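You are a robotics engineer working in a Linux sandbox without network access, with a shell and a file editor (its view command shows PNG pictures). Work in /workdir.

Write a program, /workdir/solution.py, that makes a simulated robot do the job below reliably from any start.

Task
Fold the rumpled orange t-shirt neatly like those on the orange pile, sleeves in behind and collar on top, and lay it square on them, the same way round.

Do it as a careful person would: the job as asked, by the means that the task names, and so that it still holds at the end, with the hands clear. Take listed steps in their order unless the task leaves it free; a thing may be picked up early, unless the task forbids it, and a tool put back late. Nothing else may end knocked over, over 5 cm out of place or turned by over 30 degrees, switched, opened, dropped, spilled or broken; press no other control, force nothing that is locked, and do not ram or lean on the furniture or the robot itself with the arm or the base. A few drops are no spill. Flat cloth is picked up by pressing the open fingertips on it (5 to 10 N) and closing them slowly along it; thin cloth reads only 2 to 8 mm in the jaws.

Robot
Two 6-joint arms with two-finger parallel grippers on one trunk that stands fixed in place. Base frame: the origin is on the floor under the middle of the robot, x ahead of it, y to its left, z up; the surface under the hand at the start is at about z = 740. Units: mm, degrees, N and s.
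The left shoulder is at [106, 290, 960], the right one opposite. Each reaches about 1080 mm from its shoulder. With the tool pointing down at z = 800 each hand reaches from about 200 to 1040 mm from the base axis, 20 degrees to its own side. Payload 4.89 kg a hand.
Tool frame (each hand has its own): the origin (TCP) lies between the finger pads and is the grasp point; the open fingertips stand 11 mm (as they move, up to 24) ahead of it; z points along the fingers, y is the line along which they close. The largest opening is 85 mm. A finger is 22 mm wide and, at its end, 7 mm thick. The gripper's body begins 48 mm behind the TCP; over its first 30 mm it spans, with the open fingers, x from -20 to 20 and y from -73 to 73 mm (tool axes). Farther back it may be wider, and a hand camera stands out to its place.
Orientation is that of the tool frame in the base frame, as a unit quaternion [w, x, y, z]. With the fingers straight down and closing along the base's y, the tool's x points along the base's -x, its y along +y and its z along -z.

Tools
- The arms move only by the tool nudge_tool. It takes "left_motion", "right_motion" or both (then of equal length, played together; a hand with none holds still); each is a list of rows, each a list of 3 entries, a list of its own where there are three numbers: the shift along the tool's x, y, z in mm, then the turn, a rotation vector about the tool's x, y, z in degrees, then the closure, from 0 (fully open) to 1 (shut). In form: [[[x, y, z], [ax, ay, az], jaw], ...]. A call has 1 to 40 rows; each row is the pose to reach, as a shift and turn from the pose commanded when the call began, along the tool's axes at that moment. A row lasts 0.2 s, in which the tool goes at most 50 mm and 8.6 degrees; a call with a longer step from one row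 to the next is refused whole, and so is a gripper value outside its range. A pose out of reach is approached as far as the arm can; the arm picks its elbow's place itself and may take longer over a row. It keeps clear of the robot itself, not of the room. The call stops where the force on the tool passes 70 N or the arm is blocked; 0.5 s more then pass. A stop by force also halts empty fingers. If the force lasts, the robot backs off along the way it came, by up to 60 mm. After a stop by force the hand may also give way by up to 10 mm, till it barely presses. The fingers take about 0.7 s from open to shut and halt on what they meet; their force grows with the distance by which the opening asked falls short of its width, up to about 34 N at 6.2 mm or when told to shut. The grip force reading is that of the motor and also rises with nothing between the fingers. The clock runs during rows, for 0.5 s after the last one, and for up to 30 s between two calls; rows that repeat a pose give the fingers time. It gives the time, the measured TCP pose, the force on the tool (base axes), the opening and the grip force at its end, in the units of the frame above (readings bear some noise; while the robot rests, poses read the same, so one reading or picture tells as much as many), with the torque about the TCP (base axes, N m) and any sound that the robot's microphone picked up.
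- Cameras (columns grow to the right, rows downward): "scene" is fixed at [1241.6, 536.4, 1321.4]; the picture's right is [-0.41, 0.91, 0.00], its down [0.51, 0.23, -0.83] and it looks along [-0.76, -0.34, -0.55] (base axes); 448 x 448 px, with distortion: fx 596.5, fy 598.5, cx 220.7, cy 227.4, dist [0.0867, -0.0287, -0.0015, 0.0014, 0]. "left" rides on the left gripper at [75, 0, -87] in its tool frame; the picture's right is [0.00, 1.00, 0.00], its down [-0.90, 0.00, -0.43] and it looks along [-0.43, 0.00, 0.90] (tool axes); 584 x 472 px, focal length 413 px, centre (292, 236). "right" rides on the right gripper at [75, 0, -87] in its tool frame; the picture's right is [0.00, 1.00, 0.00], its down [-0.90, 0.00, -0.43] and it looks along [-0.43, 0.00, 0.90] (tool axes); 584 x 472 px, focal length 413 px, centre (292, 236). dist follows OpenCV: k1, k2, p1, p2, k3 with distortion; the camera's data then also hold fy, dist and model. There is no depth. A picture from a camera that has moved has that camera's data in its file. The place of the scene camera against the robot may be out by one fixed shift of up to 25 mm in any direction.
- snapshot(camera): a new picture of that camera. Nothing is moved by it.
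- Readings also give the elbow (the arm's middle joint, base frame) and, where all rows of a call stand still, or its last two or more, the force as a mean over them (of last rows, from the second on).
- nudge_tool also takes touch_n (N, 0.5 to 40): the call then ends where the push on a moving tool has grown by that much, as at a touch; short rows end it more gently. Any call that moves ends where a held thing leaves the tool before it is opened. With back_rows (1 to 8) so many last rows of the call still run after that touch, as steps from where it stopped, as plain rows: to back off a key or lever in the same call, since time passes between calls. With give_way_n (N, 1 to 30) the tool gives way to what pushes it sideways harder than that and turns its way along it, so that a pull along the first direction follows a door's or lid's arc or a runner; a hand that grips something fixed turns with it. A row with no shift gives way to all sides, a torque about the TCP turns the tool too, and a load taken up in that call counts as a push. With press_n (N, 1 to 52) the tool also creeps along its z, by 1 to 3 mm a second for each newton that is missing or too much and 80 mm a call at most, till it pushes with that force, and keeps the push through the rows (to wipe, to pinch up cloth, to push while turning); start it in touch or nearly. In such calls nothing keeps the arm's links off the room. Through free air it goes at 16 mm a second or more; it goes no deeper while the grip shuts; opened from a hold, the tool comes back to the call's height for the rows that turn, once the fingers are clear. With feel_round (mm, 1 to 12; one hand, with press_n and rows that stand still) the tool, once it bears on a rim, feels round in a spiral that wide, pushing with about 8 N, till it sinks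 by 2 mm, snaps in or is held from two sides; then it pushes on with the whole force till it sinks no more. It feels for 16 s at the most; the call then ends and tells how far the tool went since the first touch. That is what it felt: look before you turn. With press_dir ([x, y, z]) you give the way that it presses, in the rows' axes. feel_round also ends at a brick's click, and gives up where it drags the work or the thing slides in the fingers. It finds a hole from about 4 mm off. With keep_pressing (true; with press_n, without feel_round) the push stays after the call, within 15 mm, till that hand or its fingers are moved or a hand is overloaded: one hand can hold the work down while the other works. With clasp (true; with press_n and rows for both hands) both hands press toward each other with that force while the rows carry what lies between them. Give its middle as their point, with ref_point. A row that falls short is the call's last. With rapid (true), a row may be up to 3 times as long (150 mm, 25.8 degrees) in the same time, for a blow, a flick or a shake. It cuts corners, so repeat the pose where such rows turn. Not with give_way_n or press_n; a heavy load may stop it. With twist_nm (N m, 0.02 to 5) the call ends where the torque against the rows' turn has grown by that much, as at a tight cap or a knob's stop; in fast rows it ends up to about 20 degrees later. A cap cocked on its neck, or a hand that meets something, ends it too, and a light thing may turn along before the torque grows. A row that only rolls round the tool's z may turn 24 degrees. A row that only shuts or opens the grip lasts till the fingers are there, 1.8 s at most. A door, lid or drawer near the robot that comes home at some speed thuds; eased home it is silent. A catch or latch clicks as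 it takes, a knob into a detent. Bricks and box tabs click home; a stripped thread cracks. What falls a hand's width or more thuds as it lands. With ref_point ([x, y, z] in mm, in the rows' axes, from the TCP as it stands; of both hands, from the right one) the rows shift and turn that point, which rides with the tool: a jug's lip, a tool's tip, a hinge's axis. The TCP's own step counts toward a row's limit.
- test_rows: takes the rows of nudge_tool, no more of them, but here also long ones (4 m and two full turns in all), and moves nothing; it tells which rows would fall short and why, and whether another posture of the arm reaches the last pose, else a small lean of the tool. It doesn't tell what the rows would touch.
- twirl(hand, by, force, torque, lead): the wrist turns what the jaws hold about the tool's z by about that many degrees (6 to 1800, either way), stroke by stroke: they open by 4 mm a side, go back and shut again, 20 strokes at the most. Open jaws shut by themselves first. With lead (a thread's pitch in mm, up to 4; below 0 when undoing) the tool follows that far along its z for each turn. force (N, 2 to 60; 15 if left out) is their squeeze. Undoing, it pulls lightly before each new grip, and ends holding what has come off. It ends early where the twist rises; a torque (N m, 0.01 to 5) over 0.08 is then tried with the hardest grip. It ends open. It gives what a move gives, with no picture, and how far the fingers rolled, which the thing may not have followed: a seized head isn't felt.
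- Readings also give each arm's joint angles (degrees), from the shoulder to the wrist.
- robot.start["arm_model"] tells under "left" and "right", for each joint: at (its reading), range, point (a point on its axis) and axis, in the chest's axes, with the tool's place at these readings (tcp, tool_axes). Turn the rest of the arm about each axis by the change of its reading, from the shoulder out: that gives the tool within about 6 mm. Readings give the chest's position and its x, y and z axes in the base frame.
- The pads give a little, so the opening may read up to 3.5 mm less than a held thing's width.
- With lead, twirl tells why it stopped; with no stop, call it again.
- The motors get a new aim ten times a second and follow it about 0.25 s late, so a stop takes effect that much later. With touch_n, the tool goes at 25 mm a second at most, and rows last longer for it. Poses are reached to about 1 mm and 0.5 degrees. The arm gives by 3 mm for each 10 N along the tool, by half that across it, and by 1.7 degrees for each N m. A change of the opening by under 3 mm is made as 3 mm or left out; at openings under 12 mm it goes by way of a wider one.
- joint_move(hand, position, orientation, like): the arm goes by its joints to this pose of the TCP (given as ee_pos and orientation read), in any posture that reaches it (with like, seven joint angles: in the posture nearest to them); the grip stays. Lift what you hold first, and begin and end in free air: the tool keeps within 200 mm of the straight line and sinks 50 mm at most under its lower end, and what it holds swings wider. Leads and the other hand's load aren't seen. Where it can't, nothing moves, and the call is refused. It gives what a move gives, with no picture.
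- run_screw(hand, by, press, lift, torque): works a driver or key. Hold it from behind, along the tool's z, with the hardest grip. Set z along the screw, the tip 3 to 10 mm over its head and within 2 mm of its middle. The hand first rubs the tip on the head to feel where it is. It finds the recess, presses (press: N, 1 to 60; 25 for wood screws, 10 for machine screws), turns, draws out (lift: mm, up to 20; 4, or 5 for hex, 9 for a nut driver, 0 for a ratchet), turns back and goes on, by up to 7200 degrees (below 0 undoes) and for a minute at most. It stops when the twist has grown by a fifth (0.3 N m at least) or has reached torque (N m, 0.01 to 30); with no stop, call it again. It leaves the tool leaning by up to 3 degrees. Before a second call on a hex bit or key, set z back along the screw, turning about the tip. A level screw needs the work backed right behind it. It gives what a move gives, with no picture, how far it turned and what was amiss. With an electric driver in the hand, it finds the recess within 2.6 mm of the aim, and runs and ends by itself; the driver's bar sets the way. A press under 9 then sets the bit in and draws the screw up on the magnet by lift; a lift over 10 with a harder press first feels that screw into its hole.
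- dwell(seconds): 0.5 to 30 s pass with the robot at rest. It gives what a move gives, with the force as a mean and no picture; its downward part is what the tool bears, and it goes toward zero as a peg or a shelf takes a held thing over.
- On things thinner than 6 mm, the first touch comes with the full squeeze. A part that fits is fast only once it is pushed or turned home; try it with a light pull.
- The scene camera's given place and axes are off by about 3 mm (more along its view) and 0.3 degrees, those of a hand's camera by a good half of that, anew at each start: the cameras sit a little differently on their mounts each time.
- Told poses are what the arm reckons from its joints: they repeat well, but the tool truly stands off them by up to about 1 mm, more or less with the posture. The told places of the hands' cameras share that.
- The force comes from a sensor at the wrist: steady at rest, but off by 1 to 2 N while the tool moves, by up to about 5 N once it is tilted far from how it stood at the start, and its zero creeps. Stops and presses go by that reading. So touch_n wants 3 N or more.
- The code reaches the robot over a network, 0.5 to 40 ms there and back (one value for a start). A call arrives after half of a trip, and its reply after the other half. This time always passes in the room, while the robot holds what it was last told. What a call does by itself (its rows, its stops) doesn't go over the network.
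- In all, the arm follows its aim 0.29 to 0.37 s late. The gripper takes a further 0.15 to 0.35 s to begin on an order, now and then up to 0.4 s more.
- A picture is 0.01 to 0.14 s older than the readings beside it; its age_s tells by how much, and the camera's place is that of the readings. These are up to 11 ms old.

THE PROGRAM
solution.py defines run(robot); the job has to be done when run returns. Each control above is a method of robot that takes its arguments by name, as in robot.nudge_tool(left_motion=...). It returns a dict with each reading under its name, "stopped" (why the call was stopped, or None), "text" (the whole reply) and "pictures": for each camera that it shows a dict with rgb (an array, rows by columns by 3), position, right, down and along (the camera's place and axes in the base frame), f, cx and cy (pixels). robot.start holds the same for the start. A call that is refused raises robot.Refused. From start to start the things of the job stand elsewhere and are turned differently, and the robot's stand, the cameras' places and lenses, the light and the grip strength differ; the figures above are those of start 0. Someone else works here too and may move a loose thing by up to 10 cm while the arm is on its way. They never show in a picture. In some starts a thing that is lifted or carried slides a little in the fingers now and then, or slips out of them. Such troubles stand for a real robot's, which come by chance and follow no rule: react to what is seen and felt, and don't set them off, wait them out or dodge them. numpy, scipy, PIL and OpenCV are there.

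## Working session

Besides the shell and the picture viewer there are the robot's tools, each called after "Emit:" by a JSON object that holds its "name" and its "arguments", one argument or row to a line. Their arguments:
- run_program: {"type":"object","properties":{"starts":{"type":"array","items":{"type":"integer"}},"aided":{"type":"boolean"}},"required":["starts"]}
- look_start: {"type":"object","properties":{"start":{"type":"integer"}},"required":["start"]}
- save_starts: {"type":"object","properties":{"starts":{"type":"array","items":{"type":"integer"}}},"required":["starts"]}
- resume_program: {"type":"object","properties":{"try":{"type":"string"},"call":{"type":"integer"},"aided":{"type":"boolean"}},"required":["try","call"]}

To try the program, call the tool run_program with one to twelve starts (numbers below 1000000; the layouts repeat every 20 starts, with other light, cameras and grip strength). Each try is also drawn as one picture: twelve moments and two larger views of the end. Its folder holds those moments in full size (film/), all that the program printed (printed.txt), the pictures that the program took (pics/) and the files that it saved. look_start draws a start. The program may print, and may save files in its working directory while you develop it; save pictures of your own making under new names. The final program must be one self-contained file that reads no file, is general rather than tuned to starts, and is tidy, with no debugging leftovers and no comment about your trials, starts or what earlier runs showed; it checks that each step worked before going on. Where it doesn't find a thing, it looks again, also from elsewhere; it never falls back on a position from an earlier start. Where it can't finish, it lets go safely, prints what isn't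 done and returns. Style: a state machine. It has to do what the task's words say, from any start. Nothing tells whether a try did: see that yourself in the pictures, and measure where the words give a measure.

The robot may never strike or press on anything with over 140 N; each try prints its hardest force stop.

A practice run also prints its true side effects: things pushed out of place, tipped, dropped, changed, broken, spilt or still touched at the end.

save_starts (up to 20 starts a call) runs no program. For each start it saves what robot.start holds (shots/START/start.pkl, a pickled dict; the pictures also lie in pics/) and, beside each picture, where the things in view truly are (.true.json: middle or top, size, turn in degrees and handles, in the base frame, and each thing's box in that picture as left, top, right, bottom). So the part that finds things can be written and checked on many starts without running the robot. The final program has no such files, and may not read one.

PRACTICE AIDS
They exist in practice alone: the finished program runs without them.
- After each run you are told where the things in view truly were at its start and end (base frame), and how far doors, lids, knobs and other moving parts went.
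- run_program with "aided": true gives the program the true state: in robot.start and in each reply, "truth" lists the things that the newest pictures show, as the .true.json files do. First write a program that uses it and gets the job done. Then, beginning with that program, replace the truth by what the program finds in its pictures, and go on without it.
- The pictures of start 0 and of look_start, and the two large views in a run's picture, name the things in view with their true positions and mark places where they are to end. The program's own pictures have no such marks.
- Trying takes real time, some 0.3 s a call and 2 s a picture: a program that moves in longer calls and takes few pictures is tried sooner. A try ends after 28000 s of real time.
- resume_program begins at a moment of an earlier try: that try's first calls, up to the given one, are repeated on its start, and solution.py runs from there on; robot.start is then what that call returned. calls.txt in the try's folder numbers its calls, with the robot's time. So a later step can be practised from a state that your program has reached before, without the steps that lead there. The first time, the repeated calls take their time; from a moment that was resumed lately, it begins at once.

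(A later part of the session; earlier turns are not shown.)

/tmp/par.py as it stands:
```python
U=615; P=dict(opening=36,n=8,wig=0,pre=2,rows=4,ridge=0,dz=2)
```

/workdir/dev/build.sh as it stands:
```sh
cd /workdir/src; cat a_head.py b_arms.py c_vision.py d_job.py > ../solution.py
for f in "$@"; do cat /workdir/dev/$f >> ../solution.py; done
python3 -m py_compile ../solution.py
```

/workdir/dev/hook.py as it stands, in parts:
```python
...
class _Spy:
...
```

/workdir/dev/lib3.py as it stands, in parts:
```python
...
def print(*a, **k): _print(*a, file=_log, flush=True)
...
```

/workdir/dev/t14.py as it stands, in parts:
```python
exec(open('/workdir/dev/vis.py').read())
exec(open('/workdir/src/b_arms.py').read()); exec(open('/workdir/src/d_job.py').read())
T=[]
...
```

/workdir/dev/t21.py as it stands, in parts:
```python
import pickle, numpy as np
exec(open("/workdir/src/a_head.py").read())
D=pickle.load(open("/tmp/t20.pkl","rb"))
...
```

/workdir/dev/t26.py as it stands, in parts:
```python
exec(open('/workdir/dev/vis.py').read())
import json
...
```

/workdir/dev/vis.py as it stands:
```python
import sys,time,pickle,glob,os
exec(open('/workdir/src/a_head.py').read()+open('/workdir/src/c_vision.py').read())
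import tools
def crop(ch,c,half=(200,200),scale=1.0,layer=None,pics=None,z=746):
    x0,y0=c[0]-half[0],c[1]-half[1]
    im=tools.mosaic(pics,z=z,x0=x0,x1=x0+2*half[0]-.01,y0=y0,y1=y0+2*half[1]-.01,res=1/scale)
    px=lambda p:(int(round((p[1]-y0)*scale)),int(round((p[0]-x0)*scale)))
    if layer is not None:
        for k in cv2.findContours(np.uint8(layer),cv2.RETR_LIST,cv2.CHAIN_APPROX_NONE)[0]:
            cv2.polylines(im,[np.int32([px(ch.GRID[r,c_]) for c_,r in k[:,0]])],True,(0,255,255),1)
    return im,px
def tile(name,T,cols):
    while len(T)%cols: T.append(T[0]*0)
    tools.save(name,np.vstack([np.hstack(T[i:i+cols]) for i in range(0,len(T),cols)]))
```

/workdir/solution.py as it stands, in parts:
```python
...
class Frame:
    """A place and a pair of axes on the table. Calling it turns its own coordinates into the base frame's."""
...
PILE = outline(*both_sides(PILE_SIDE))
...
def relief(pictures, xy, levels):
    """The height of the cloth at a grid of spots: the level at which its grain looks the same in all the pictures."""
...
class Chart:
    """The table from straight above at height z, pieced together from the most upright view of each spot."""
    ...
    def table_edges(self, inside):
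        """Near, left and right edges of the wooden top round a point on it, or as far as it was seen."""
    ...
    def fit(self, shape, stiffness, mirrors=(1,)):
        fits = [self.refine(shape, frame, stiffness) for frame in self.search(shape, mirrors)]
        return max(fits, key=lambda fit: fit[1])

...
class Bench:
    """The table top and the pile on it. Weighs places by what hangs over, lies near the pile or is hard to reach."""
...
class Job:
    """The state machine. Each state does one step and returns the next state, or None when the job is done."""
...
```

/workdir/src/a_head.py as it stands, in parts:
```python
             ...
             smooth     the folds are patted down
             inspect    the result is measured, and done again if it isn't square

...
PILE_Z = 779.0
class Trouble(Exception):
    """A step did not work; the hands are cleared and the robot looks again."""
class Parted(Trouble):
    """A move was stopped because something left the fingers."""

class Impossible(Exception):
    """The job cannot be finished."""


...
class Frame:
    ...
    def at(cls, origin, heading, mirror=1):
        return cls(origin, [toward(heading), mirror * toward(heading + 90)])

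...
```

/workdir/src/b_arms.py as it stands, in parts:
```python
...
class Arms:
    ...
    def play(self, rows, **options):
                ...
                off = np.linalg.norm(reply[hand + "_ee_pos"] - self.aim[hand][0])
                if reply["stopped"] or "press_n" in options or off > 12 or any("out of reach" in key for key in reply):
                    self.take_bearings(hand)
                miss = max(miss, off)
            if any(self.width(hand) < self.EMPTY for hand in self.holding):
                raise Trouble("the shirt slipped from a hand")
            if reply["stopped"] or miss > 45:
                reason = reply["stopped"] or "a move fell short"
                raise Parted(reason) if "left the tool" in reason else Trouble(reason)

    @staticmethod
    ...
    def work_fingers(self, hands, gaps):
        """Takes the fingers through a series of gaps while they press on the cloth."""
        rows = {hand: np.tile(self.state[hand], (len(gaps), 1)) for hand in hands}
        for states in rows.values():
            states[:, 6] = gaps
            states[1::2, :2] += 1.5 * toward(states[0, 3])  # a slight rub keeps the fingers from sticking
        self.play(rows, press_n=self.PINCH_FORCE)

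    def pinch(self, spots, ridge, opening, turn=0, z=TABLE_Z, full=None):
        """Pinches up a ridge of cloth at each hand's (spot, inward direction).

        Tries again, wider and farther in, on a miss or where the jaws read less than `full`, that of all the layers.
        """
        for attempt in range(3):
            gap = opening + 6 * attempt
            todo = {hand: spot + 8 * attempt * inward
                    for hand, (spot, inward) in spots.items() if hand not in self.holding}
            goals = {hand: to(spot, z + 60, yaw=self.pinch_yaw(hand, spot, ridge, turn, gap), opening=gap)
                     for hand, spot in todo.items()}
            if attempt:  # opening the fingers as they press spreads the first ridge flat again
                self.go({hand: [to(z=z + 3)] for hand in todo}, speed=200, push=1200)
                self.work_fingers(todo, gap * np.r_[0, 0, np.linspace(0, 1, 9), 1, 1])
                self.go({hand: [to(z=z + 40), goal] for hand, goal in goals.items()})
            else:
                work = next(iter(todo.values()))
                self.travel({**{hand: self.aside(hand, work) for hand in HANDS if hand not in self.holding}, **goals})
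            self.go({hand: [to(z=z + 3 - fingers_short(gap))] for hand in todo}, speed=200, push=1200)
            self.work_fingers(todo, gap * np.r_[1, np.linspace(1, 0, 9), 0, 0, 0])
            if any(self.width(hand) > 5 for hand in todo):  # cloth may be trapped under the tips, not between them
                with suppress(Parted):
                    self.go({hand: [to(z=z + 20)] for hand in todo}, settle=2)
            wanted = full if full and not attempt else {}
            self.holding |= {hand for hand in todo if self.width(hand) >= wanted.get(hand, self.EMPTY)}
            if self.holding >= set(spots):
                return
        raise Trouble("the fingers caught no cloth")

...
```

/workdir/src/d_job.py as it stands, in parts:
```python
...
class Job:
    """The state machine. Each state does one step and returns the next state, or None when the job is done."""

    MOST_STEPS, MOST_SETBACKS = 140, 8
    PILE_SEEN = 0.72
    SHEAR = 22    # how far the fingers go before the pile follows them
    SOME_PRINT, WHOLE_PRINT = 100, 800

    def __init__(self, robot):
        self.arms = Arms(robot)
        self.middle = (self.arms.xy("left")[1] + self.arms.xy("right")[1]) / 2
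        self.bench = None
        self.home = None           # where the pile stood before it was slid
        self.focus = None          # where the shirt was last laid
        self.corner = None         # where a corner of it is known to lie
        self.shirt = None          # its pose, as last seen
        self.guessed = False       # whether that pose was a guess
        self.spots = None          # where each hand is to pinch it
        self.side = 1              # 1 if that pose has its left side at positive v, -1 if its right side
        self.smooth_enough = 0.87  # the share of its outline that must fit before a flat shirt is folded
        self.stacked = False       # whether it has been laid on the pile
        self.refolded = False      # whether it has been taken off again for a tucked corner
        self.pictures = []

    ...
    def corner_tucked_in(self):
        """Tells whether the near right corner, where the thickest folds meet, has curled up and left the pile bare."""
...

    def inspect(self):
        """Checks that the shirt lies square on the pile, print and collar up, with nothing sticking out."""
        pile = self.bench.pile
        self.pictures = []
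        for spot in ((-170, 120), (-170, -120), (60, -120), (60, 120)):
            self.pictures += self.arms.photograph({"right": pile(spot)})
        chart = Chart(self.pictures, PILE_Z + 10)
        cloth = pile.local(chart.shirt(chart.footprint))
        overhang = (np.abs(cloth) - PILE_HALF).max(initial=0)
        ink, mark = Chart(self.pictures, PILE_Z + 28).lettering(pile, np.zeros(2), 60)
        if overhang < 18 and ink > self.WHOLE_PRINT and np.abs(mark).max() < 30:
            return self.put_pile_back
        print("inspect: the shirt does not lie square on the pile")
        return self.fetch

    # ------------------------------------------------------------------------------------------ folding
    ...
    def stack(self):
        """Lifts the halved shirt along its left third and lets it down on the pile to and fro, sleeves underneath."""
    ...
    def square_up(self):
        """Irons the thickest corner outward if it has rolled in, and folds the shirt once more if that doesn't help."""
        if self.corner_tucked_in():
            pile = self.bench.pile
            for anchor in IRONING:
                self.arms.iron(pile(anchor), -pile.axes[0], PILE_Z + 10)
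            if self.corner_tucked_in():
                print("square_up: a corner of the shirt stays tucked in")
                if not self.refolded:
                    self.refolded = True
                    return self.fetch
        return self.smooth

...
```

View /workdir/pics/a.png

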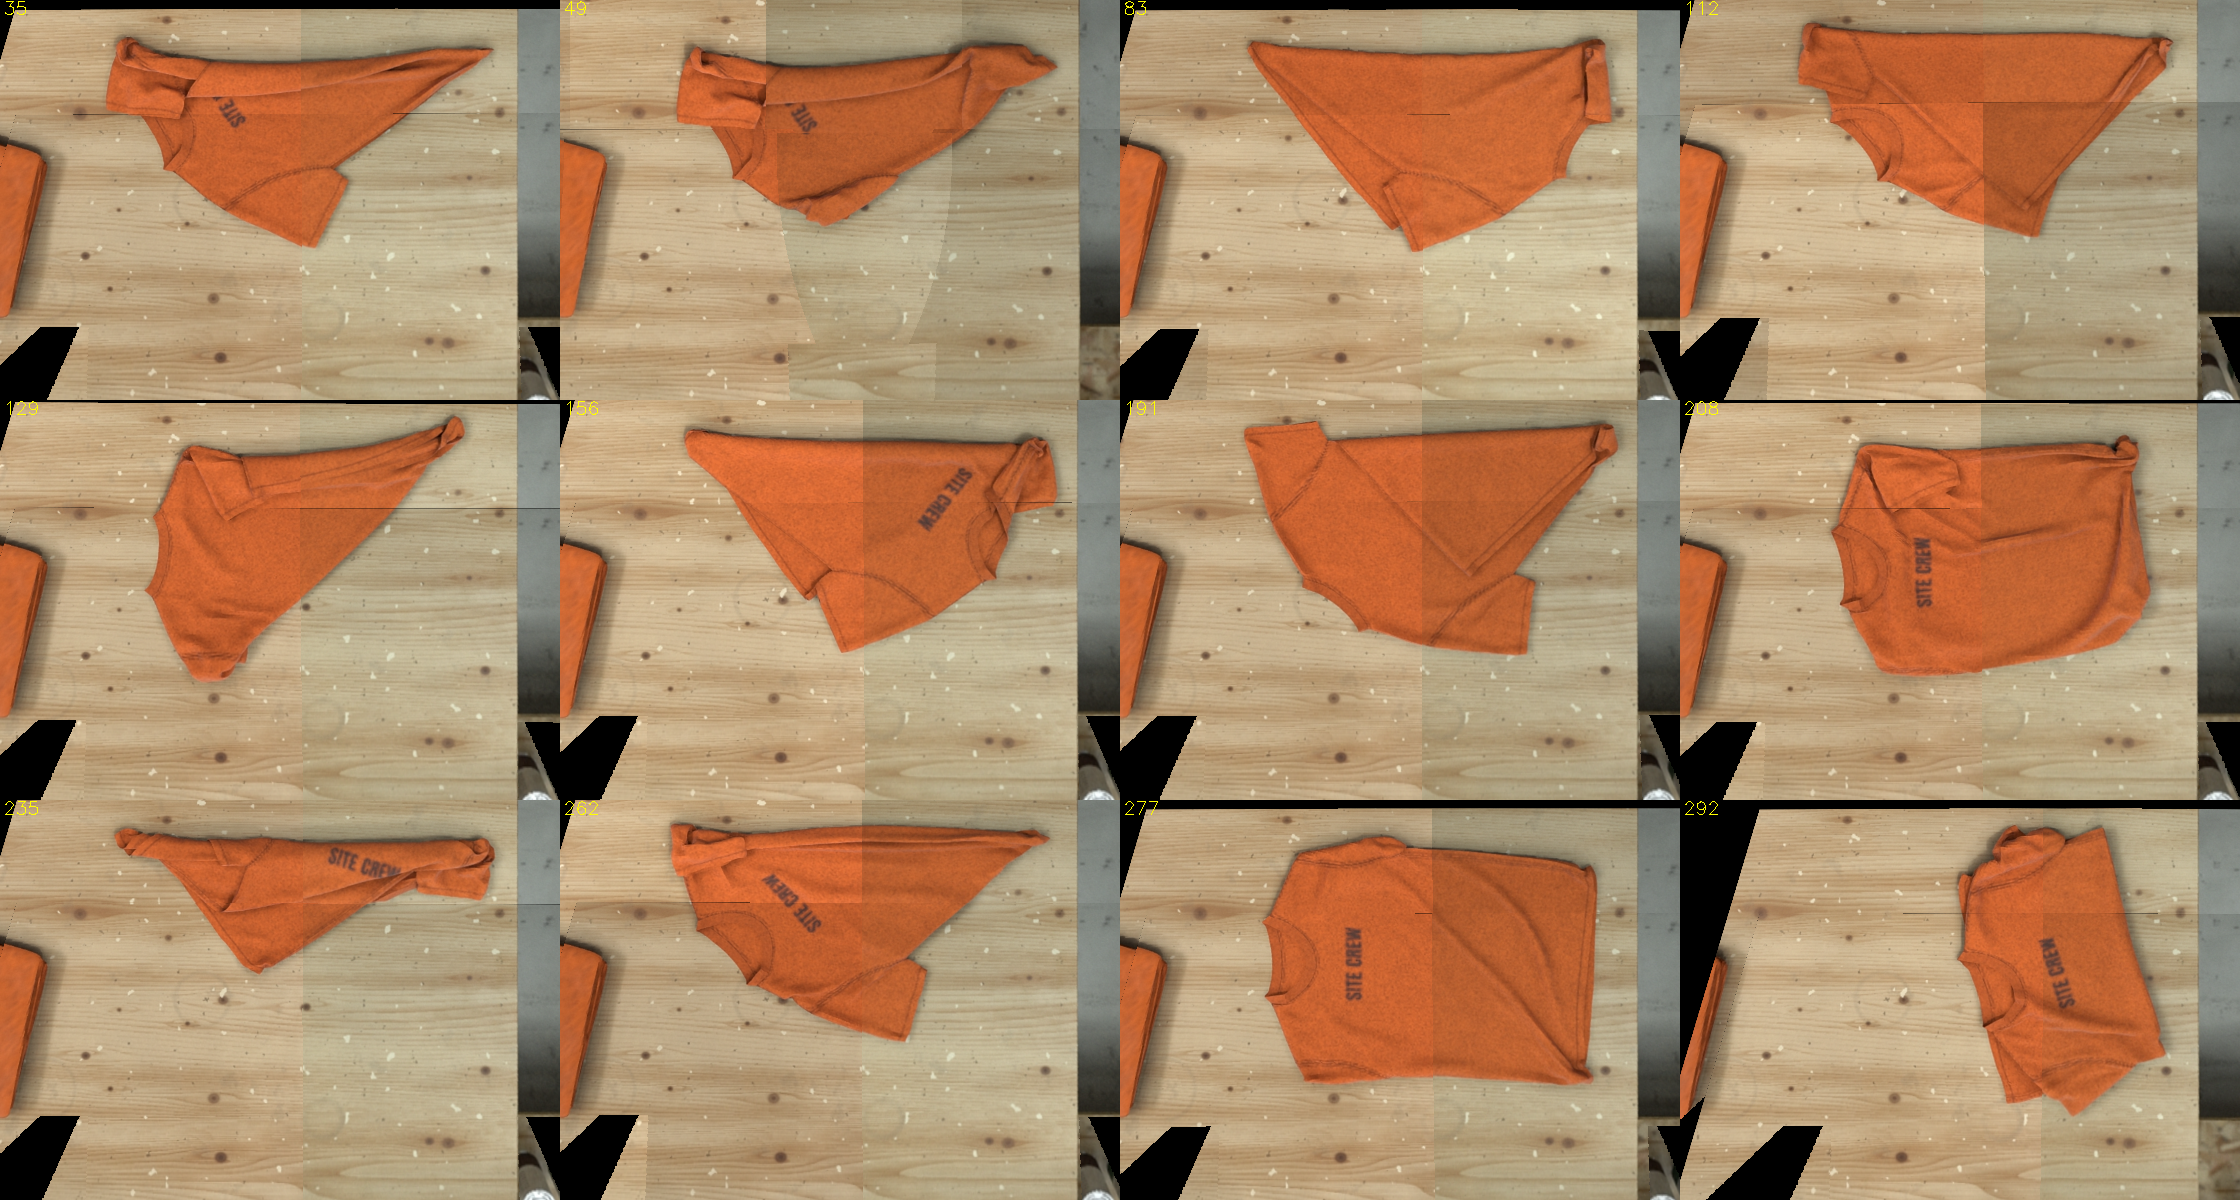

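```bash
cd /workdir; cp -r src src_v2; python3 - <<'E'
import re
def sub(path, a, b):
    s=open(path).read(); assert s.count(a)==1,(path,a,s.count(a)); open(path,'w').write(s.replace(a,b))
A,B,D='src/a_head.py','src/b_arms.py','src/d_job.py'
sub(A,'''class Impossible(Exception):''','''class Jolted(Trouble):
    """A move was stopped by the force on the tool."""


class Impossible(Exception):''')
sub(A,"and done again if it isn't square","and done again if it isn't square and smooth")
sub(B,'''                raise Parted(reason) if "left the tool" in reason else Trouble(reason)
''','''                raise (Parted if "left the tool" in reason else Jolted if "force" in reason else Trouble)(reason)
''')
sub(B,'''            self.work_fingers(todo, gap * np.r_[1, np.linspace(1, 0, 9), 0, 0, 0])
''','''            with suppress(Jolted):  # that ends the press; the jaws' reading tells whether the pinch has taken
                self.work_fingers(todo, gap * np.r_[1, np.linspace(1, 0, 9), 0, 0, 0])
''')
sub(D,"MOST_STEPS, MOST_SETBACKS = 140, 8","MOST_STEPS, MOST_SETBACKS, MOST_REFOLDS = 180, 8, 2")
sub(D,"        self.refolded = False      # whether it has been taken off again for a tucked corner\n","        self.refolds = 0           # how often it has been taken off again for a flaw in its folds\n")
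sub(D,'''    def inspect(self):
        """Checks that the shirt lies square on the pile, print and collar up, with nothing sticking out."""
''','''    def lumpy(self):
        """Tells from the newest pictures whether some fold of the shirt on the pile stands well above the rest."""
        spots = np.stack(np.mgrid[-180:160:2.5, -145:145:2.5], -1)
        top = (np.abs(spots - (-20, 0)) < (140, 112)).all(-1)
        heights = relief(self.pictures, self.bench.pile(spots), PILE_Z + np.arange(-6, 80, 2))[top]
        return np.percentile(heights, 99) - np.median(heights) > 20

    def inspect(self):
        """Checks that the shirt lies square and smooth on the pile, print and collar up, with nothing sticking out."""
''')
sub(D,'''        if overhang < 18 and ink > self.WHOLE_PRINT and np.abs(mark).max() < 30:
            return self.put_pile_back
        print("inspect: the shirt does not lie square on the pile")
        return self.fetch
''','''        if overhang >= 18 or ink <= self.WHOLE_PRINT or np.abs(mark).max() >= 30:
            print("inspect: the shirt does not lie square on the pile")
            return self.fetch
        if self.lumpy() and self.may_refold("inspect: the shirt does not lie smooth"):
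            return self.fetch
        return self.put_pile_back

    def may_refold(self, flaw):
        """Reports a flaw in the folds, and tells whether a try is left to mend it."""
        self.refolds += 1
        again = self.refolds <= self.MOST_REFOLDS
        print(f"{flaw}, and is {'folded again' if again else 'left so'}")
        return again
''')
sub(D,'''        """Irons the thickest corner outward if it has rolled in, and folds the shirt once more if that doesn't help."""''','''        """Irons the thickest corner outward if it has rolled in, and folds the shirt again if that doesn't help."""''')
sub(D,'''            if self.corner_tucked_in():
                print("square_up: a corner of the shirt stays tucked in")
                if not self.refolded:
                    self.refolded = True
                    return self.fetch
''','''            if self.corner_tucked_in() and self.may_refold("square_up: the shirt has a corner tucked in"):
                return self.fetch
''')
E
cd dev; bash build.sh; diff ../solution_v2.py ../solution.py; awk 'length>120' ../solution.py; cat all.sh; sed -n 1,200p mock.py; grep -rh "stopped" ../runs/*/log.txt ../runs/*/printed.txt 2>/dev/null | sed 's/[0-9]\+/N/g' | sort | uniq -c | sort -rn | head
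```

```text
11c11
<              inspect    the result is measured, and done again if it isn't square
---
>              inspect    the result is measured, and done again if it isn't square and smooth
39a40,43
> class Jolted(Trouble):
>     """A move was stopped by the force on the tool."""
> 
> 
310c314
<                 raise Parted(reason) if "left the tool" in reason else Trouble(reason)
---
>                 raise (Parted if "left the tool" in reason else Jolted if "force" in reason else Trouble)(reason)
409c413,414
<             self.work_fingers(todo, gap * np.r_[1, np.linspace(1, 0, 9), 0, 0, 0])
---
>             with suppress(Jolted):  # that ends the press; the jaws' reading tells whether the pinch has taken
>                 self.work_fingers(todo, gap * np.r_[1, np.linspace(1, 0, 9), 0, 0, 0])
918c923
<     MOST_STEPS, MOST_SETBACKS = 140, 8
---
>     MOST_STEPS, MOST_SETBACKS, MOST_REFOLDS = 180, 8, 2
936c941
<         self.refolded = False      # whether it has been taken off again for a tucked corner
---
>         self.refolds = 0           # how often it has been taken off again for a flaw in its folds
1050a1056,1062
>     def lumpy(self):
>         """Tells from the newest pictures whether some fold of the shirt on the pile stands well above the rest."""
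>         spots = np.stack(np.mgrid[-180:160:2.5, -145:145:2.5], -1)
>         top = (np.abs(spots - (-20, 0)) < (140, 112)).all(-1)
>         heights = relief(self.pictures, self.bench.pile(spots), PILE_Z + np.arange(-6, 80, 2))[top]
>         return np.percentile(heights, 99) - np.median(heights) > 20
> 
1052c1064
<         """Checks that the shirt lies square on the pile, print and collar up, with nothing sticking out."""
---
>         """Checks that the shirt lies square and smooth on the pile, print and collar up, with nothing sticking out."""
1061,1064c1073,1085
<         if overhang < 18 and ink > self.WHOLE_PRINT and np.abs(mark).max() < 30:
<             return self.put_pile_back
<         print("inspect: the shirt does not lie square on the pile")
<         return self.fetch
---
>         if overhang >= 18 or ink <= self.WHOLE_PRINT or np.abs(mark).max() >= 30:
>             print("inspect: the shirt does not lie square on the pile")
>             return self.fetch
>         if self.lumpy() and self.may_refold("inspect: the shirt does not lie smooth"):
>             return self.fetch
>         return self.put_pile_back
> 
>     def may_refold(self, flaw):
>         """Reports a flaw in the folds, and tells whether a try is left to mend it."""
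>         self.refolds += 1
>         again = self.refolds <= self.MOST_REFOLDS
>         print(f"{flaw}, and is {'folded again' if again else 'left so'}")
>         return again
1153c1174
<         """Irons the thickest corner outward if it has rolled in, and folds the shirt once more if that doesn't help."""
---
>         """Irons the thickest corner outward if it has rolled in, and folds the shirt again if that doesn't help."""
1158,1162c1179,1180
<             if self.corner_tucked_in():
<                 print("square_up: a corner of the shirt stays tucked in")
<                 if not self.refolded:
<                     self.refolded = True
<                     return self.fetch
---
>             if self.corner_tucked_in() and self.may_refold("square_up: the shirt has a corner tucked in"):
>                 return self.fetch
cd /workdir/dev
(python3 world.py 1 0 1 2 3 4 5 6 7 8 9 > /tmp/w0.txt 2>&1 &  python3 world.py 1 10 11 12 13 14 15 16 17 18 19 > /tmp/w1.txt 2>&1; wait); cat /tmp/w0.txt /tmp/w1.txt | sed -e 's/array//g' -e 's/ cpu [0-9.]*//' -e 's/ #[0-9]*//' -e 's/t0l0//g' -e 's/  */ /g'
import numpy as np, pickle, sys, os, importlib.util
from scipy.spatial.transform import Rotation as Rot
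import arm
from lib1 import ik, tip, q2m
RANGE=np.array([[-170,170],[-95,112],[2,164],[-66,273],[-170,170],[-175,175]])
class Refused(Exception): pass
class Mock:
    Refused=Refused
    mock=True
    def __init__(s,k,pics=None):
        s.start=pickle.load(open(f'/workdir/shots/{k}/start.pkl','rb')); s.k=k
        s.start.setdefault("truth",[])
        s.p={h:np.array(s.start[h+'_ee_pos'],float) for h in('left','right')}
        s.R={h:q2m(s.start[h+'_orientation']) for h in s.p}; s.w={h:85. for h in s.p}; s.clock=0; s.n=0; s.q7={h:0 for h in s.p}; s.warn=set()
    def reply(s):
        r=dict(stopped=None,clock=round(s.clock,1),text='')
        for h in s.p:
            q=Rot.from_matrix(s.R[h]).as_quat(); z=(s.p[h]+s.R[h][:,2]*tip(s.w[h]))[2]
            r.update({h+'_ee_pos':s.p[h].tolist(),h+'_orientation':[q[3],*q[:3]],h+'_ft_force':[0,0,max(0,(747-z)/.3)],h+'_width':max(s.w[h],6.)})
        return r
    def say(s,*a):
        if (s.n,a[0]) not in s.warn: s.warn.add((s.n,a[0])); print('start',s.k,'call',s.n,*a)
    def nudge_tool(s,left_motion=None,right_motion=None,rapid=False,**kw):
        s.n+=1; M={h:m for h,m in(('left',left_motion),('right',right_motion)) if m}
        n=len(next(iter(M.values()))); assert 1<=n<=40 and all(len(m)==n for m in M.values())
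        assert not(rapid and 'press_n' in kw)
        P0=dict(s.p); R0=dict(s.R)
        for i in range(n):
            for h,m in M.items():
                d,t,j=m[i]; assert 0<=j<=1
                p=P0[h]+R0[h]@np.array(d); R=R0[h]@Rot.from_rotvec(t,degrees=True).as_matrix()
                k=3 if rapid else 1
                if np.linalg.norm(p-s.p[h])>50*k or np.degrees(Rot.from_matrix(s.R[h].T@R).magnitude())>8.6*k: s.say('STEP',h,i,np.linalg.norm(p-s.p[h]),np.degrees(Rot.from_matrix(s.R[h].T@R).magnitude()))
                q,dd=ik(h,p,R)
                if q is None or dd>812: s.say('REACH '+h,p.round(),round(dd))
                else:
                    q[3]=(q[3]+66)%360-66
                    if (q<RANGE[:,0]).any() or (q>RANGE[:,1]).any() or abs(q[5]-s.q7[h])>100: s.say('JOINT '+h,p.round(),q.round())
                    s.q7[h]=q[5]
                if p[2]+R[2,2]*tip(85*(1-j))<739: s.say('LOW '+h,p.round())
                if p[0]<305 and p[2]<900: s.say('NEAR '+h,p.round())
                s.p[h],s.R[h],s.w[h]=p,R,85*(1-j)
            g=arm.gap(*[arm.links(h,s.p[h][None],s.R[h][None])[0] for h in('left','right')])[0]
            if g<8: s.say('CLOSE',round(g),s.p['left'].round(),s.p['right'].round())
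        s.clock+=n*.2+.55
        return s.reply()
    def dwell(s,seconds): s.n+=1; s.clock+=seconds; return s.reply()
    def snapshot(s,camera):
        s.n+=1; r=s.reply(); r['pictures']={camera:s.start['pictures'][camera]}; return r
def go(path,starts):
    os.makedirs('/tmp/mock',exist_ok=True); os.chdir('/tmp/mock')
    for k in starts:
        sp=importlib.util.spec_from_file_location('sol',path); m=importlib.util.module_from_spec(sp); sp.loader.exec_module(m); m.run(Mock(k))
if __name__=='__main__': go('/workdir/solution.py',[int(a) for a in sys.argv[1:]])
      8    stopped stopped in row N (right hand): the held thing left the tool; the commanded pose is now the measured one
      5    stopped stopped in row N (left hand): the held thing left the tool; the commanded pose is now the measured one
      3 square_up: stopped in row N (right hand): the held thing left the tool; the commanded pose is now the measured one
      2 flatten: stopped in row N (left hand): the force on the tool passed its limit at N N (the readings are from after the stop); the commanded pose is now the measured one
      1 {'stopped': None, 'text': "clock: N.N\nleft_ee_pos: [N.N, N.N, N.N]\nleft_orientation: [-N.N, N.N, N.N, N.N]\nleft_ft_force: [N.N, N.N, -N.N]\nleft_moment: [-N.N, N.N, N.N]\nleft_width: N.N\nleft_grip_force: N.N\nleft_joint angles: [-N.N, N.N, N.N, N.N, N.N, N.N, -N.N]\nleft_elbow: [N.N, N.N, N.N]\nleft hand out of reach, approached as far as the arm can: row N (row N: joint N at its end (N is at the shoulder); short by N.N mm and N.N degrees)\nright_ee_pos: [N.N, -N.N, N.N]\nright_orientation: [-N.N, N.N, N.N, N.N]\nright_ft_force: [-N.N, N.N, -N.N]\nright_moment: [-N.N, -N.N, N.N]\nright_width: N.N\nright_grip_force: N.N\nright_joint angles: [N.N, N.N, N.N, N.N, N.N,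 N.N, N.N]\nright_elbow: [N.N, -N.N, N.N]\nright hand out of reach, approached as far as the arm can: row N (row N: joint N at its end (N is at the shoulder); short by N.N mm and N.N degrees)\nleft joints allow a turn about the tool's z of: [N.N, -N.N]\nright joints allow a turn about the tool's z of: [N.N, -N.N]\nchest position: [-N.N, N.N, N.N]\nchest axes: [[N.N, -N.N, N.N], [N.N, N.N, -N.N], [-N.N, N.N, N.N]]", 'clock': N.N, 'left_ee_pos': [N.N, N.N, N.N], 'left_orientation': [-N.N, N.N, N.N, N.N], 'left_ft_force': [N.N, N.N, -N.N], 'left_moment': [-N.N, N.N, N.N], 'left_width': N.N, 'left_grip_force': N.N, 'left_joint angles': [-N.N, N.N, N.N, N.N, N.N, N.N, -N.N], 'left_elbow': [N.N, N.N, N.N], 'left hand out of reach, approached as far as the arm can': 'row N (row N: joint N at its end (N is at the shoulder); short by N.N mm and N.N degrees)', 'right_ee_pos': [N.N, -N.N, N.N], 'right_orientation': [-N.N, N.N, N.N, N.N], 'right_ft_force': [-N.N, N.N, -N.N], 'right_moment': [-N.N, -N.N, N.N], 'right_width': N.N, 'right_grip_force': N.N, 'right_joint angles': [N.N, N.N, N.N, N.N, N.N, N.N, N.N], 'right_elbow': [N.N, -N.N, N.N], 'right hand out of reach, approached as far as the arm can': 'row N (row N: joint N at its end (N is at the shoulder); short by N.N mm and N.N degrees)', "left joints allow a turn about the tool's z of": [N.N, -N.N], "right joints allow a turn about the tool's z of": [N.N, -N.N], 'chest position': [-N.N, N.N, N.N], 'chest axes': [[N.N, -N.N, N.N], [N.N, N.N, -N.N], [-N.N, N.N, N.N]], 'truth': [{'name': 'orange t-shirt', 'centre': [N.N, N.N, N.N], 'corners': [[N.N, N.N, N.N], [N.N, N.N, N.N], [N.N, N.N, N.N], [N.N, N.N, N.N]], 'top_z': N.N, 'own_corners': [[N.N, N.N, N.N], [N.N, N.N, N.N], [N.N, N.N, N.N], [N.N, N.N, N.N]], 'lies_open': N.N, 'neck':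 [N.N, N.N, N.N]}], 'pictures': []}
      1 stopped in row N (left hand): the force on the tool passed its limit at N N (the readings are from after the stop); the commanded pose is now the measured one
      1 look: stopped in row N (right hand): the held thing left the tool; the commanded pose is now the measured one
      1 halve: stopped in row N (right hand): the held thing left the tool; the commanded pose is now the measured one
      1 flatten: stopped in row N (right hand): the held thing left the tool; the commanded pose is now the measured one
      1 dict_keys(['stopped', 'text', 'left hand would fall short', 'right hand would fall short', 'truth', 'pictures'])
```

```bash
cd /workdir/dev; grep -l "force on the tool passed" ../runs/*/printed.txt; grep -h "force on the tool passed" ../runs/*/printed.txt; cat > t27.py <<'E'
import sys, glob, json, pickle, numpy as np
from PIL import Image
exec(open('/workdir/solution.py').read())
def load(f):
    d=json.load(open(f[:-4]+".json")); d["rgb"]=np.array(Image.open(f).convert("RGB")); return d
r='/workdir/runs/055_start3019/'
pics=[load(f) for f in sorted(glob.glob(r+'pics/*.png')) if 1<=int(f.split('/')[-1][:3])<=13]
pile,q=Chart(pics,PILE_Z-4).fit(PILE,1e5)
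print(Chart(pics).table_edges(pile.origin),pile.origin,pile.heading,q)
p,_,P=pickle.load(open(r+'look99_inspect.pkl','rb')); print(P[0],Frame(*P).heading)
for r in sorted(glob.glob('/workdir/runs/05[45]*')):
    p,_,P=pickle.load(open(r+'/look99_inspect.pkl','rb'))
    j=Job.__new__(Job); j.pictures=p; j.bench=Bench((0,0,0),Frame(*P)); print(r[-4:],j.lumpy(),end='; ')
E
python3 t27.py; cat hooktest.py | head -20; cat par.py
```

```text
../runs/019_start66/printed.txt
../runs/055_start3002/printed.txt
../runs/056_start3002/printed.txt
flatten: stopped in row 13 (left hand): the force on the tool passed its limit at 70 N (the readings are from after the stop); the commanded pose is now the measured one
flatten: stopped in row 10 (left hand): the force on the tool passed its limit at 70 N (the readings are from after the stop); the commanded pose is now the measured one
stopped in row 10 (left hand): the force on the tool passed its limit at 70 N (the readings are from after the stop); the commanded pose is now the measured one
[ 358.  746. -750.] [ 710.78807125 -288.70048448] 17.581328407813732 0.954076206723468
[ 708.92312626 -289.58179858] 17.888065322368227
2000 False; 2002 False; 2004 False; 2006 False; 2008 False; 2009 False; 2011 False; 2012 False; 2013 False; 2014 False; 2015 False; 2017 False; 3001 False; 3002 False; 3003 False; 3005 False; 3007 False; 3010 False; 3011 False; 3014 False; 3016 False; 3017 False; 3018 False; 3019 True; import world,os,sys
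os.chdir('/tmp'); exec(open('/workdir/dev/hook.py').read(),world.__dict__)
w=world.World(6); world.MOST_HOLDS=1; world.run(w); print(open('/tmp/log.txt').read())

PARAMS = {
 80: dict(skew=[0, 0, -25, -20, 0, 0], pats=[((-140, -80), (-140, -80), 0, 8)]),
 89: dict(skew=[0, 0, -25, -20, 0, 0], pats=[((-130, -70), (-145, -90), 0, 4)]),
 99: dict(pats=[((-140, -80), (-140, -80), 0, 8)]),
 83: dict(pats=[((-130, -70), (-145, -90), 0, 4)]),
 84: dict(skew=[-15, -15, -30, -30, -10, 0], pats=[((-130, -70), (-130, -95), 90, 4)]),
 95: dict(skew=[-15, -15, -30, -30, -10, 0], pats=[((-140, -80), (-140, -80), 90, 8)]),
}
```

```bash
cd /workdir/dev; grep -n -B4 -A3 -i "force on" ../runs/019_start66/log.txt | cut -c1-220; cat > x2.py <<'E'

MOST_HOLDS, STOP_AT = 14, ()
def run(robot):
    job = Job(_Spy(robot))
    job.middle = 0.0
    job.bench = Bench((358., 746., -750.), Frame.at((708.9, -289.6), 17.9))
    job.stacked, job.focus = True, np.array([600., 100.])
    first = [job.inspect]
    survey = job.survey
    def start():
        job.survey = survey
        return job.inspect
    job.survey = start
    try: job.run()
    except SystemExit: pass
    print("sim", job.arms.readings["clock"], "real", round(_time.time() - _t0))
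E
bash build.sh hook.py x2.py; python3 -c "
import pickle;s=pickle.load(open('/workdir/shots/19/start.pkl','rb'));print(s['left_ee_pos'],s['right_ee_pos'])"
```

```text
50-#93 [152s 1299r] judge -> flatten l:[420, 450, 1100, 0, 0, 0] w85.2 r:[619, -305, 1260, 0, 0, 0] w85.2
51-   pile [ 756. -336.] -12.9 []
52-   frame [219. 449.] -45 [1.01 1.  ] 1
53-   truth [398, 39] [[53, 263], [435, 159], [540, -264], [511, 334]] [643, 4] [[29, 239], [432, -294], [657, -83], [498, 358]] 0.66 795.0
54:   stopped stopped in row 13 (left hand): the force on the tool passed its limit at 70 N (the readings are from after the stop); the commanded pose is now the measured one
55:#96 [162s 1335r] flatten TROUBLE stopped in row 13 (left hand): the force on the tool passed its limit at 70 N (the readings are from after the stop); the commanded pose is now the measured one l:[383, 600, 740, 135, 
56-#96 [162s 1335r] recover -> survey l:[383, 600, 740, 135, 0, 0] w0.0 r:[782, 205, 745, 10, 0, 0] w4.0
57-     fit pile 0.86
58-#108 [170s 1368r] survey -> make_room l:[400, 525, 1260, 0, 0, 0] w85.2 r:[400, -635, 1260, 0, 0, 0] w85.2
[570.1, 229.7, 1118.5] [652.2, -275.8, 1085.0]
```

Emit:
{"name": "resume_program", "arguments": {
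  "try": "055_start3019",
  "call": 92
}}

```text
start 3019: the program ran to its end; ended at 778 s after 330 calls; force stops 0; side effects: none; picture: runs/057_start3019/film.png
truly, at the start (base frame, mm): orange t-shirt middle [719.0, -8.0, 781.0], its own corners (two of the hem, then the upper outer ends) [[600.0, 72.0, 742.0], [724.0, 10.0, 741.0], [615.0, -58.0, 743.0], [674.0, 87.0, 741.0]], the middle of its top edge [851.0, -55.0, 749.0], 13% lying open; folded orange t-shirt middle [711.0, -283.0, 769.0], turned -72.0 degrees; folded orange t-shirt middle [726.0, -286.0, 749.0], turned -75.0 degrees
truly, at the end (base frame, mm): orange t-shirt middle [594.0, 293.0, 746.0], its own corners (two of the hem, then the upper outer ends) [[856.0, 613.0, 749.0], [398.0, 670.0, 745.0], [542.0, 162.0, 741.0], [870.0, 69.0, 749.0]], the middle of its top edge [529.0, 53.0, 743.0], 77% lying open
inspect: the shirt does not lie smooth, and is folded again
sim 778.0 real 4493
```

```bash
cd /workdir; cp solution_v2.py solution.py; grep -v "work_fingers\|release\|find_pile\|   pile " runs/057_start3019/log.txt | cut -c1-150 | head -150; cd dev; cat > t28.py <<'E'
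exec(open('/workdir/dev/vis.py').read())
fs=sorted(glob.glob('/workdir/runs/057_start3019/look*_judge.pkl'),key=lambda f:int(f.split('look')[-1].split('_')[0]))
T=[]
for f in fs:
    pics,tr,P=pickle.load(open(f,'rb'))
    im,px=crop(None,(720,200),(420,580),0.45,pics=pics)
    cv2.putText(im,f.split('/')[-1][:6],(3,14),0,.6,(255,255,0)); T.append(im)
tile('a',T,4)
E
python3 t28.py
```

```text
     print 1344.0 [-15.   9.]
     tuck 0.0
#8 [168s 955r] inspect -> fetch l:[420, 450, 1100, 0, 0, 0] w82.8 r:[729, -157, 1220, 0, 0, 0] w83.7
#11 [177s 988r]   pinch  l:[420, 450, 1100, 0, 0, 0] w82.8 r:[748, -215, 787, -72, 0, 0] w2.1
#11 [177s 988r] fetch -> recover l:[420, 450, 1100, 0, 0, 0] w82.8 r:[748, -215, 787, -72, 0, 0] w2.1
#14 [187s 1061r] recover -> survey l:[420, 888, 1100, 0, 0, 0] w82.8 r:[538, 18, 850, -72, 0, 0] w39.9
     fit pile 0.92
#26 [195s 1080r] survey -> judge l:[400, 580, 1260, 0, 0, 0] w82.8 r:[400, -580, 1260, 0, 0, 0] w83.1
     fit halved 0.37
     fit flat 0.24
     fit spread 0.4
#26 [195s 1082r] judge -> make_room l:[400, 580, 1260, 0, 0, 0] w82.8 r:[400, -580, 1260, 0, 0, 0] w83.1
#26 [195s 1084r] make_room -> unfold l:[400, 580, 1260, 0, 0, 0] w82.8 r:[400, -580, 1260, 0, 0, 0] w83.1
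#35 [220s 1197r]   pinch  l:[507, 429, 760, 94, 0, 0] w4.5 r:[420, -450, 1100, 0, 0, 0] w83.1
#42 [237s 1311r]   pinch  l:[586, 786, 860, 94, 0, 0] w2.7 r:[567, 210, 743, 0, 0, 0] w3.9
#43 [240s 1336r]   lift 576 l:[842, 532, 1246, 96, 0, 0] w2.7 r:[842, -44, 1246, 2, 0, 0] w3.6
#46 [243s 1372r]   pull_taut 638 l:[842, 568, 1246, 96, 0, 0] w2.7 r:[842, -80, 1246, 2, 0, 0] w3.9
#48 [249s 1427r] unfold -> look l:[382, 563, 822, 96, 0, 0] w39.6 r:[382, -75, 822, 2, 0, 0] w39.9
#56 [255s 1437r] look -> judge l:[420, 450, 1100, 0, 0, 0] w85.2 r:[578, -335, 1260, 0, 0, 0] w84.9
     fit halved 0.5
     fit flat 0.31
     fit spread 0.65
#56 [255s 1439r] judge -> make_room l:[420, 450, 1100, 0, 0, 0] w85.2 r:[578, -335, 1260, 0, 0, 0] w84.9
#56 [255s 1441r] make_room -> unfold l:[420, 450, 1100, 0, 0, 0] w85.2 r:[578, -335, 1260, 0, 0, 0] w84.9
#64 [276s 1546r]   pinch  l:[384, -68, 743, -109, 0, 0] w3.3 r:[420, -526, 1100, 0, 0, 0] w84.9
#71 [293s 1663r]   pinch  l:[586, 786, 860, -109, 0, 0] w2.7 r:[596, 140, 743, 0, 0, 0] w4.5
#72 [296s 1685r]   lift 646 l:[880, 537, 1246, -114, 0, 0] w2.7 r:[824, -106, 1246, -6, 0, 0] w2.4
#75 [299s 1705r]   pull_taut 708 l:[884, 573, 1246, -114, 0, 0] w2.7 r:[821, -142, 1246, -6, 0, 0] w2.4
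#77 [305s 1744r] unfold -> look l:[425, 608, 822, -114, 0, 0] w39.6 r:[363, -96, 822, -6, 0, 0] w40.5
#85 [312s 1753r] look -> judge l:[420, 450, 1100, 0, 0, 0] w83.1 r:[576, -333, 1260, 0, 0, 0] w83.1
     fit halved 0.5
     fit flat 0.35
     fit spread 0.5
#85 [312s 1755r] judge -> make_room l:[420, 450, 1100, 0, 0, 0] w83.1 r:[576, -333, 1260, 0, 0, 0] w83.1
#85 [312s 1757r] make_room -> unfold l:[420, 450, 1100, 0, 0, 0] w83.1 r:[576, -333, 1260, 0, 0, 0] w83.1
#93 [333s 1852r]   pinch  l:[381, -81, 743, -106, 0, 0] w2.7 r:[420, -540, 1100, 0, 0, 0] w83.1
#100 [351s 1969r]   pinch  l:[586, 786, 860, -106, 0, 0] w2.4 r:[570, 141, 741, 0, 0, 0] w3.3
#101 [354s 1996r]   lift 645 l:[880, 537, 1246, -110, 0, 0] w2.7 r:[824, -105, 1246, -3, 0, 0] w3.3
#104 [357s 2021r]   pull_taut 707 l:[884, 573, 1246, -110, 0, 0] w2.7 r:[821, -141, 1246, -3, 0, 0] w3.3
#106 [362s 2058r] unfold -> look l:[425, 608, 822, -110, 0, 0] w39.6 r:[363, -96, 822, -3, 0, 0] w39.9
#114 [369s 2070r] look -> judge l:[420, 450, 1100, 0, 0, 0] w85.2 r:[576, -332, 1260, 0, 0, 0] w83.7
     fit halved 0.5
     fit flat 0.34
     fit spread 0.52
#114 [369s 2071r] judge -> make_room l:[420, 450, 1100, 0, 0, 0] w85.2 r:[576, -332, 1260, 0, 0, 0] w83.7
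#114 [369s 2073r] make_room -> unfold l:[420, 450, 1100, 0, 0, 0] w85.2 r:[576, -332, 1260, 0, 0, 0] w83.7
#117 [380s 2138r]   pinch  l:[378, -101, 742, -107, 0, 0] w3.9 r:[420, -551, 1100, 0, 0, 0] w83.7
#124 [397s 2390r]   pinch  l:[586, 786, 860, -107, 0, 0] w3.9 r:[587, 161, 742, 0, 0, 0] w3.3
#125 [401s 2457r]   lift 625 l:[879, 527, 1246, -112, 0, 0] w3.9 r:[825, -95, 1246, -5, 0, 0] w3.3
#130 [405s 2553r]   pull_taut 735 l:[885, 587, 1246, -112, 0, 0] w3.6 r:[820, -155, 1246, -5, 0, 0] w3.3
#132 [411s 2615r] unfold -> look l:[426, 622, 822, -112, 0, 0] w39.9 r:[362, -110, 822, -5, 0, 0] w39.9
#140 [417s 2625r] look -> judge l:[420, 450, 1100, 0, 0, 0] w83.1 r:[576, -333, 1260, 0, 0, 0] w82.8
     fit halved 0.48
     fit flat 0.32
     fit spread 0.57
     print 384.0 [ 483. -121.]
#140 [417s 2627r] judge -> make_room l:[420, 450, 1100, 0, 0, 0] w83.1 r:[576, -333, 1260, 0, 0, 0] w82.8
#140 [417s 2629r] make_room -> unfold l:[420, 450, 1100, 0, 0, 0] w83.1 r:[576, -333, 1260, 0, 0, 0] w82.8
#148 [439s 2744r]   pinch  l:[373, -90, 742, -104, 0, 0] w2.4 r:[420, -548, 1100, 0, 0, 0] w82.8
#156 [457s 2874r]   pinch  l:[586, 786, 860, -104, 0, 0] w2.4 r:[628, 129, 760, 0, 0, 0] w4.8
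#157 [460s 2896r]   lift 658 l:[881, 544, 1246, -113, 0, 0] w2.4 r:[824, -112, 1246, -8, 0, 0] w4.8
#160 [463s 2913r]   pull_taut 720 l:[884, 580, 1246, -113, 0, 0] w2.4 r:[820, -148, 1246, -8, 0, 0] w4.8
#162 [468s 2946r] unfold -> look l:[425, 615, 822, -113, 0, 0] w40.5 r:[363, -103, 822, -8, 0, 0] w39.9
#170 [475s 2961r] look -> judge l:[420, 450, 1100, 0, 0, 0] w83.1 r:[576, -333, 1260, 0, 0, 0] w85.2
     fit halved 0.48
     fit flat 0.3
     fit spread 0.69
     print 36.0 [573.  50.]
#170 [475s 2963r] judge -> flatten l:[420, 450, 1100, 0, 0, 0] w83.1 r:[576, -333, 1260, 0, 0, 0] w85.2
   frame [255. 559.] -85 [1. 1.] -1
#173 [484s 2990r]   pinch  l:[471, 594, 742, 95, 0, 0] w4.5 r:[528, 10, 743, 95, 0, 0] w2.4
#174 [488s 3015r]   lift 594 l:[875, 670, 1380, 89, 0, 0] w3.9 r:[875, 75, 1380, 89, 0, 0] w2.4
#176 [494s 3049r] flatten -> look l:[395, 670, 822, 89, 0, 0] w39.9 r:[395, 75, 822, 89, 0, 0] w39.9
#184 [500s 3059r] look -> judge l:[420, 450, 1100, 0, 0, 0] w84.9 r:[576, -332, 1260, 0, 0, 0] w85.2
     fit halved 0.37
     fit flat 0.38
     fit spread 0.68
     print 0 [505   0]
#184 [500s 3060r] judge -> make_room l:[420, 450, 1100, 0, 0, 0] w84.9 r:[576, -332, 1260, 0, 0, 0] w85.2
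#184 [500s 3062r] make_room -> unfold l:[420, 450, 1100, 0, 0, 0] w84.9 r:[576, -332, 1260, 0, 0, 0] w85.2
#187 [512s 3084r]   pinch  l:[388, 674, 740, 121, 0, 0] w3.6 r:[420, -450, 1100, 0, 0, 0] w85.2
#195 [531s 3195r]   pinch  l:[586, 786, 860, 121, 0, 0] w3.6 r:[538, 108, 760, 0, 0, 0] w3.6
#196 [534s 3220r]   lift 680 l:[882, 555, 1246, 120, 0, 0] w3.6 r:[823, -123, 1246, -1, 0, 0] w3.6
#199 [537s 3239r]   pull_taut 742 l:[885, 590, 1246, 120, 0, 0] w3.6 r:[819, -159, 1246, -1, 0, 0] w3.6
#201 [542s 3284r] unfold -> look l:[426, 626, 822, 120, 0, 0] w40.5 r:[362, -114, 822, -1, 0, 0] w40.5
#209 [548s 3295r] look -> judge l:[420, 450, 1100, 0, 0, 0] w83.1 r:[576, -332, 1260, 0, 0, 0] w83.1
     fit halved 0.5
     fit flat 0.37
     fit spread 0.59
     print 80.0 [ 530. -139.]
#209 [548s 3297r] judge -> flatten l:[420, 450, 1100, 0, 0, 0] w83.1 r:[576, -332, 1260, 0, 0, 0] w83.1
   frame [213. 493.] -60 [1. 1.] -1
#217 [568s 3428r]   pinch  l:[416, 595, 744, 120, 0, 0] w3.6 r:[657, 129, 742, 120, 0, 0] w3.6
#218 [572s 3464r]   lift 533 l:[875, 639, 1380, 93, 0, 0] w3.3 r:[875, 106, 1380, 93, 0, 0] w2.4
#220 [578s 3515r] flatten -> look l:[395, 639, 822, 93, 0, 0] w39.9 r:[395, 106, 822, 93, 0, 0] w40.5
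#228 [584s 3528r] look -> judge l:[420, 450, 1100, 0, 0, 0] w85.2 r:[575, -332, 1260, 0, 0, 0] w85.2
     fit halved 0.57
     fit flat 0.36
     fit spread 0.67
     print 1264.0 [526.  16.]
#228 [584s 3530r] judge -> flatten l:[420, 450, 1100, 0, 0, 0] w85.2 r:[575, -332, 1260, 0, 0, 0] w85.2
   frame [600. 706.] -76 [0.99 1.  ] -1
#231 [594s 3555r]   pinch  l:[407, 643, 742, 104, 0, 0] w3.9 r:[519, 91, 742, 105, 0, 0] w2.4
#232 [598s 3586r]   lift 571 l:[875, 658, 1380, 93, 0, 0] w3.9 r:[875, 87, 1380, 93, 0, 0] w2.4
#234 [604s 3629r] flatten -> look l:[395, 658, 822, 93, 0, 0] w39.6 r:[395, 87, 822, 93, 0, 0] w39.9
#242 [610s 3639r] look -> judge l:[420, 450, 1100, 0, 0, 0] w85.2 r:[576, -332, 1260, 0, 0, 0] w85.2
     fit halved 0.59
     fit flat 0.31
     fit spread 0.63
#242 [610s 3641r] judge -> make_room l:[420, 450, 1100, 0, 0, 0] w85.2 r:[576, -332, 1260, 0, 0, 0] w85.2
#242 [610s 3643r] make_room -> unfold l:[420, 450, 1100, 0, 0, 0] w85.2 r:[576, -332, 1260, 0, 0, 0] w85.2
#250 [631s 3733r]   pinch  l:[416, 86, 744, 56, 0, 0] w4.8 r:[420, -450, 1100, 0, 0, 0] w85.2
#257 [648s 3835r]   pinch  l:[586, 786, 860, 56, 0, 0] w2.4 r:[633, 146, 741, 0, 0, 0] w2.4
#258 [651s 3856r]   lift 642 l:[880, 536, 1246, 47, 0, 0] w2.4 r:[824, -104, 1246, -9, 0, 0] w2.4
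#262 [655s 3875r]   pull_taut 728 l:[884, 583, 1246, 47, 0, 0] w2.4 r:[820, -152, 1246, -9, 0, 0] w2.4
#264 [660s 3908r] unfold -> look l:[426, 619, 822, 47, 0, 0] w40.5 r:[362, -107, 822, -9, 0, 0] w40.5
#272 [666s 3916r] look -> judge l:[420, 450, 1100, 0, 0, 0] w85.2 r:[576, -333, 1260, 0, 0, 0] w84.9
     fit halved 0.51
     fit flat 0.52
     fit spread 0.65
     print 0 [505   0]
#272 [666s 3918r] judge -> make_room l:[420, 450, 1100, 0, 0, 0] w85.2 r:[576, -333, 1260, 0, 0, 0] w84.9
#272 [666s 3920r] make_room -> unfold l:[420, 450, 1100, 0, 0, 0] w85.2 r:[576, -333, 1260, 0, 0, 0] w84.9
#280 [689s 4012r]   pinch  l:[379, -95, 742, -113, 0, 0] w2.7 r:[420, -552, 1100, 0, 0, 0] w84.9
#288 [708s 4155r]   pinch  l:[586, 786, 860, -113, 0, 0] w2.7 r:[608, 117, 760, 0, 0, 0] w2.7
#289 [711s 4179r]   lift 670 l:[881, 550, 1246, -120, 0, 0] w2.7 r:[823, -118, 1246, -7, 0, 0] w2.7
#292 [714s 4200r]   pull_taut 732 l:[885, 585, 1246, -120, 0, 0] w2.7 r:[820, -154, 1246, -7, 0, 0] w2.7
#294 [720s 4241r] unfold -> look l:[426, 621, 822, -113, 0, 0] w39.9 r:[362, -109, 822, -7, 0, 0] w40.8
#302 [726s 4253r] look -> judge l:[420, 450, 1100, 0, 0, 0] w82.8 r:[576, -332, 1260, 0, 0, 0] w83.7
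     fit halved 0.64
     fit flat 0.43
     fit spread 0.78
     print 964.0 [529.  28.]
#302 [726s 4256r] judge -> flatten l:[420, 450, 1100, 0, 0, 0] w82.8 r:[576, -332, 1260, 0, 0, 0] w83.7
   frame [214. 523.] -51 [1.01 1.  ] 1
#305 [737s 4290r]   pinch  l:[436, 621, 742, 130, 0, 0] w4.8 r:[750, 227, 742, 5, 0, 0] w3.3
#306 [740s 4323r]   lift 512 l:[369, 569, 1380, 91, 0, 0] w4.5 r:[369, 56, 1380, -33, 0, 0] w3.3
#308 [746s 4364r] flatten -> look l:[849, 569, 822, 91, 0, 0] w40.5 r:[849, 56, 822, -33, 0, 0] w40.5
#316 [752s 4375r] look -> judge l:[420, 450, 1100, 0, 0, 0] w85.2 r:[576, -332, 1260, 0, 0, 0] w85.2
     fit halved 0.48
     fit flat 0.69
     fit spread 0.62
     print 1648.0 [499.  91.]
#316 [752s 4377r] judge -> flatten l:[420, 450, 1100, 0, 0, 0] w85.2 r:[576, -332, 1260, 0, 0, 0] w85.2
   frame [697. 614.] -89 [1. 1.] -1
#319 [762s 4409r]   pinch  l:[471, 599, 743, 90, 0, 0] w2.4 r:[472, 46, 743, 90, 0, 0] w3.9
#320 [766s 4444r]   lift 561 l:[875, 653, 1380, 90, 0, 0] w2.4 r:[875, 92, 1380, 90, 0, 0] w3.6
#322 [772s 4481r] flatten -> look l:[395, 653, 822, 90, 0, 0] w40.5 r:[395, 92, 822, 90, 0, 0] w39.9
#330 [778s 4491r] look -> judge l:[420, 450, 1100, 0, 0, 0] w84.9 r:[576, -332, 1260, 0, 0, 0] w84.9
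     fit halved 0.5
```

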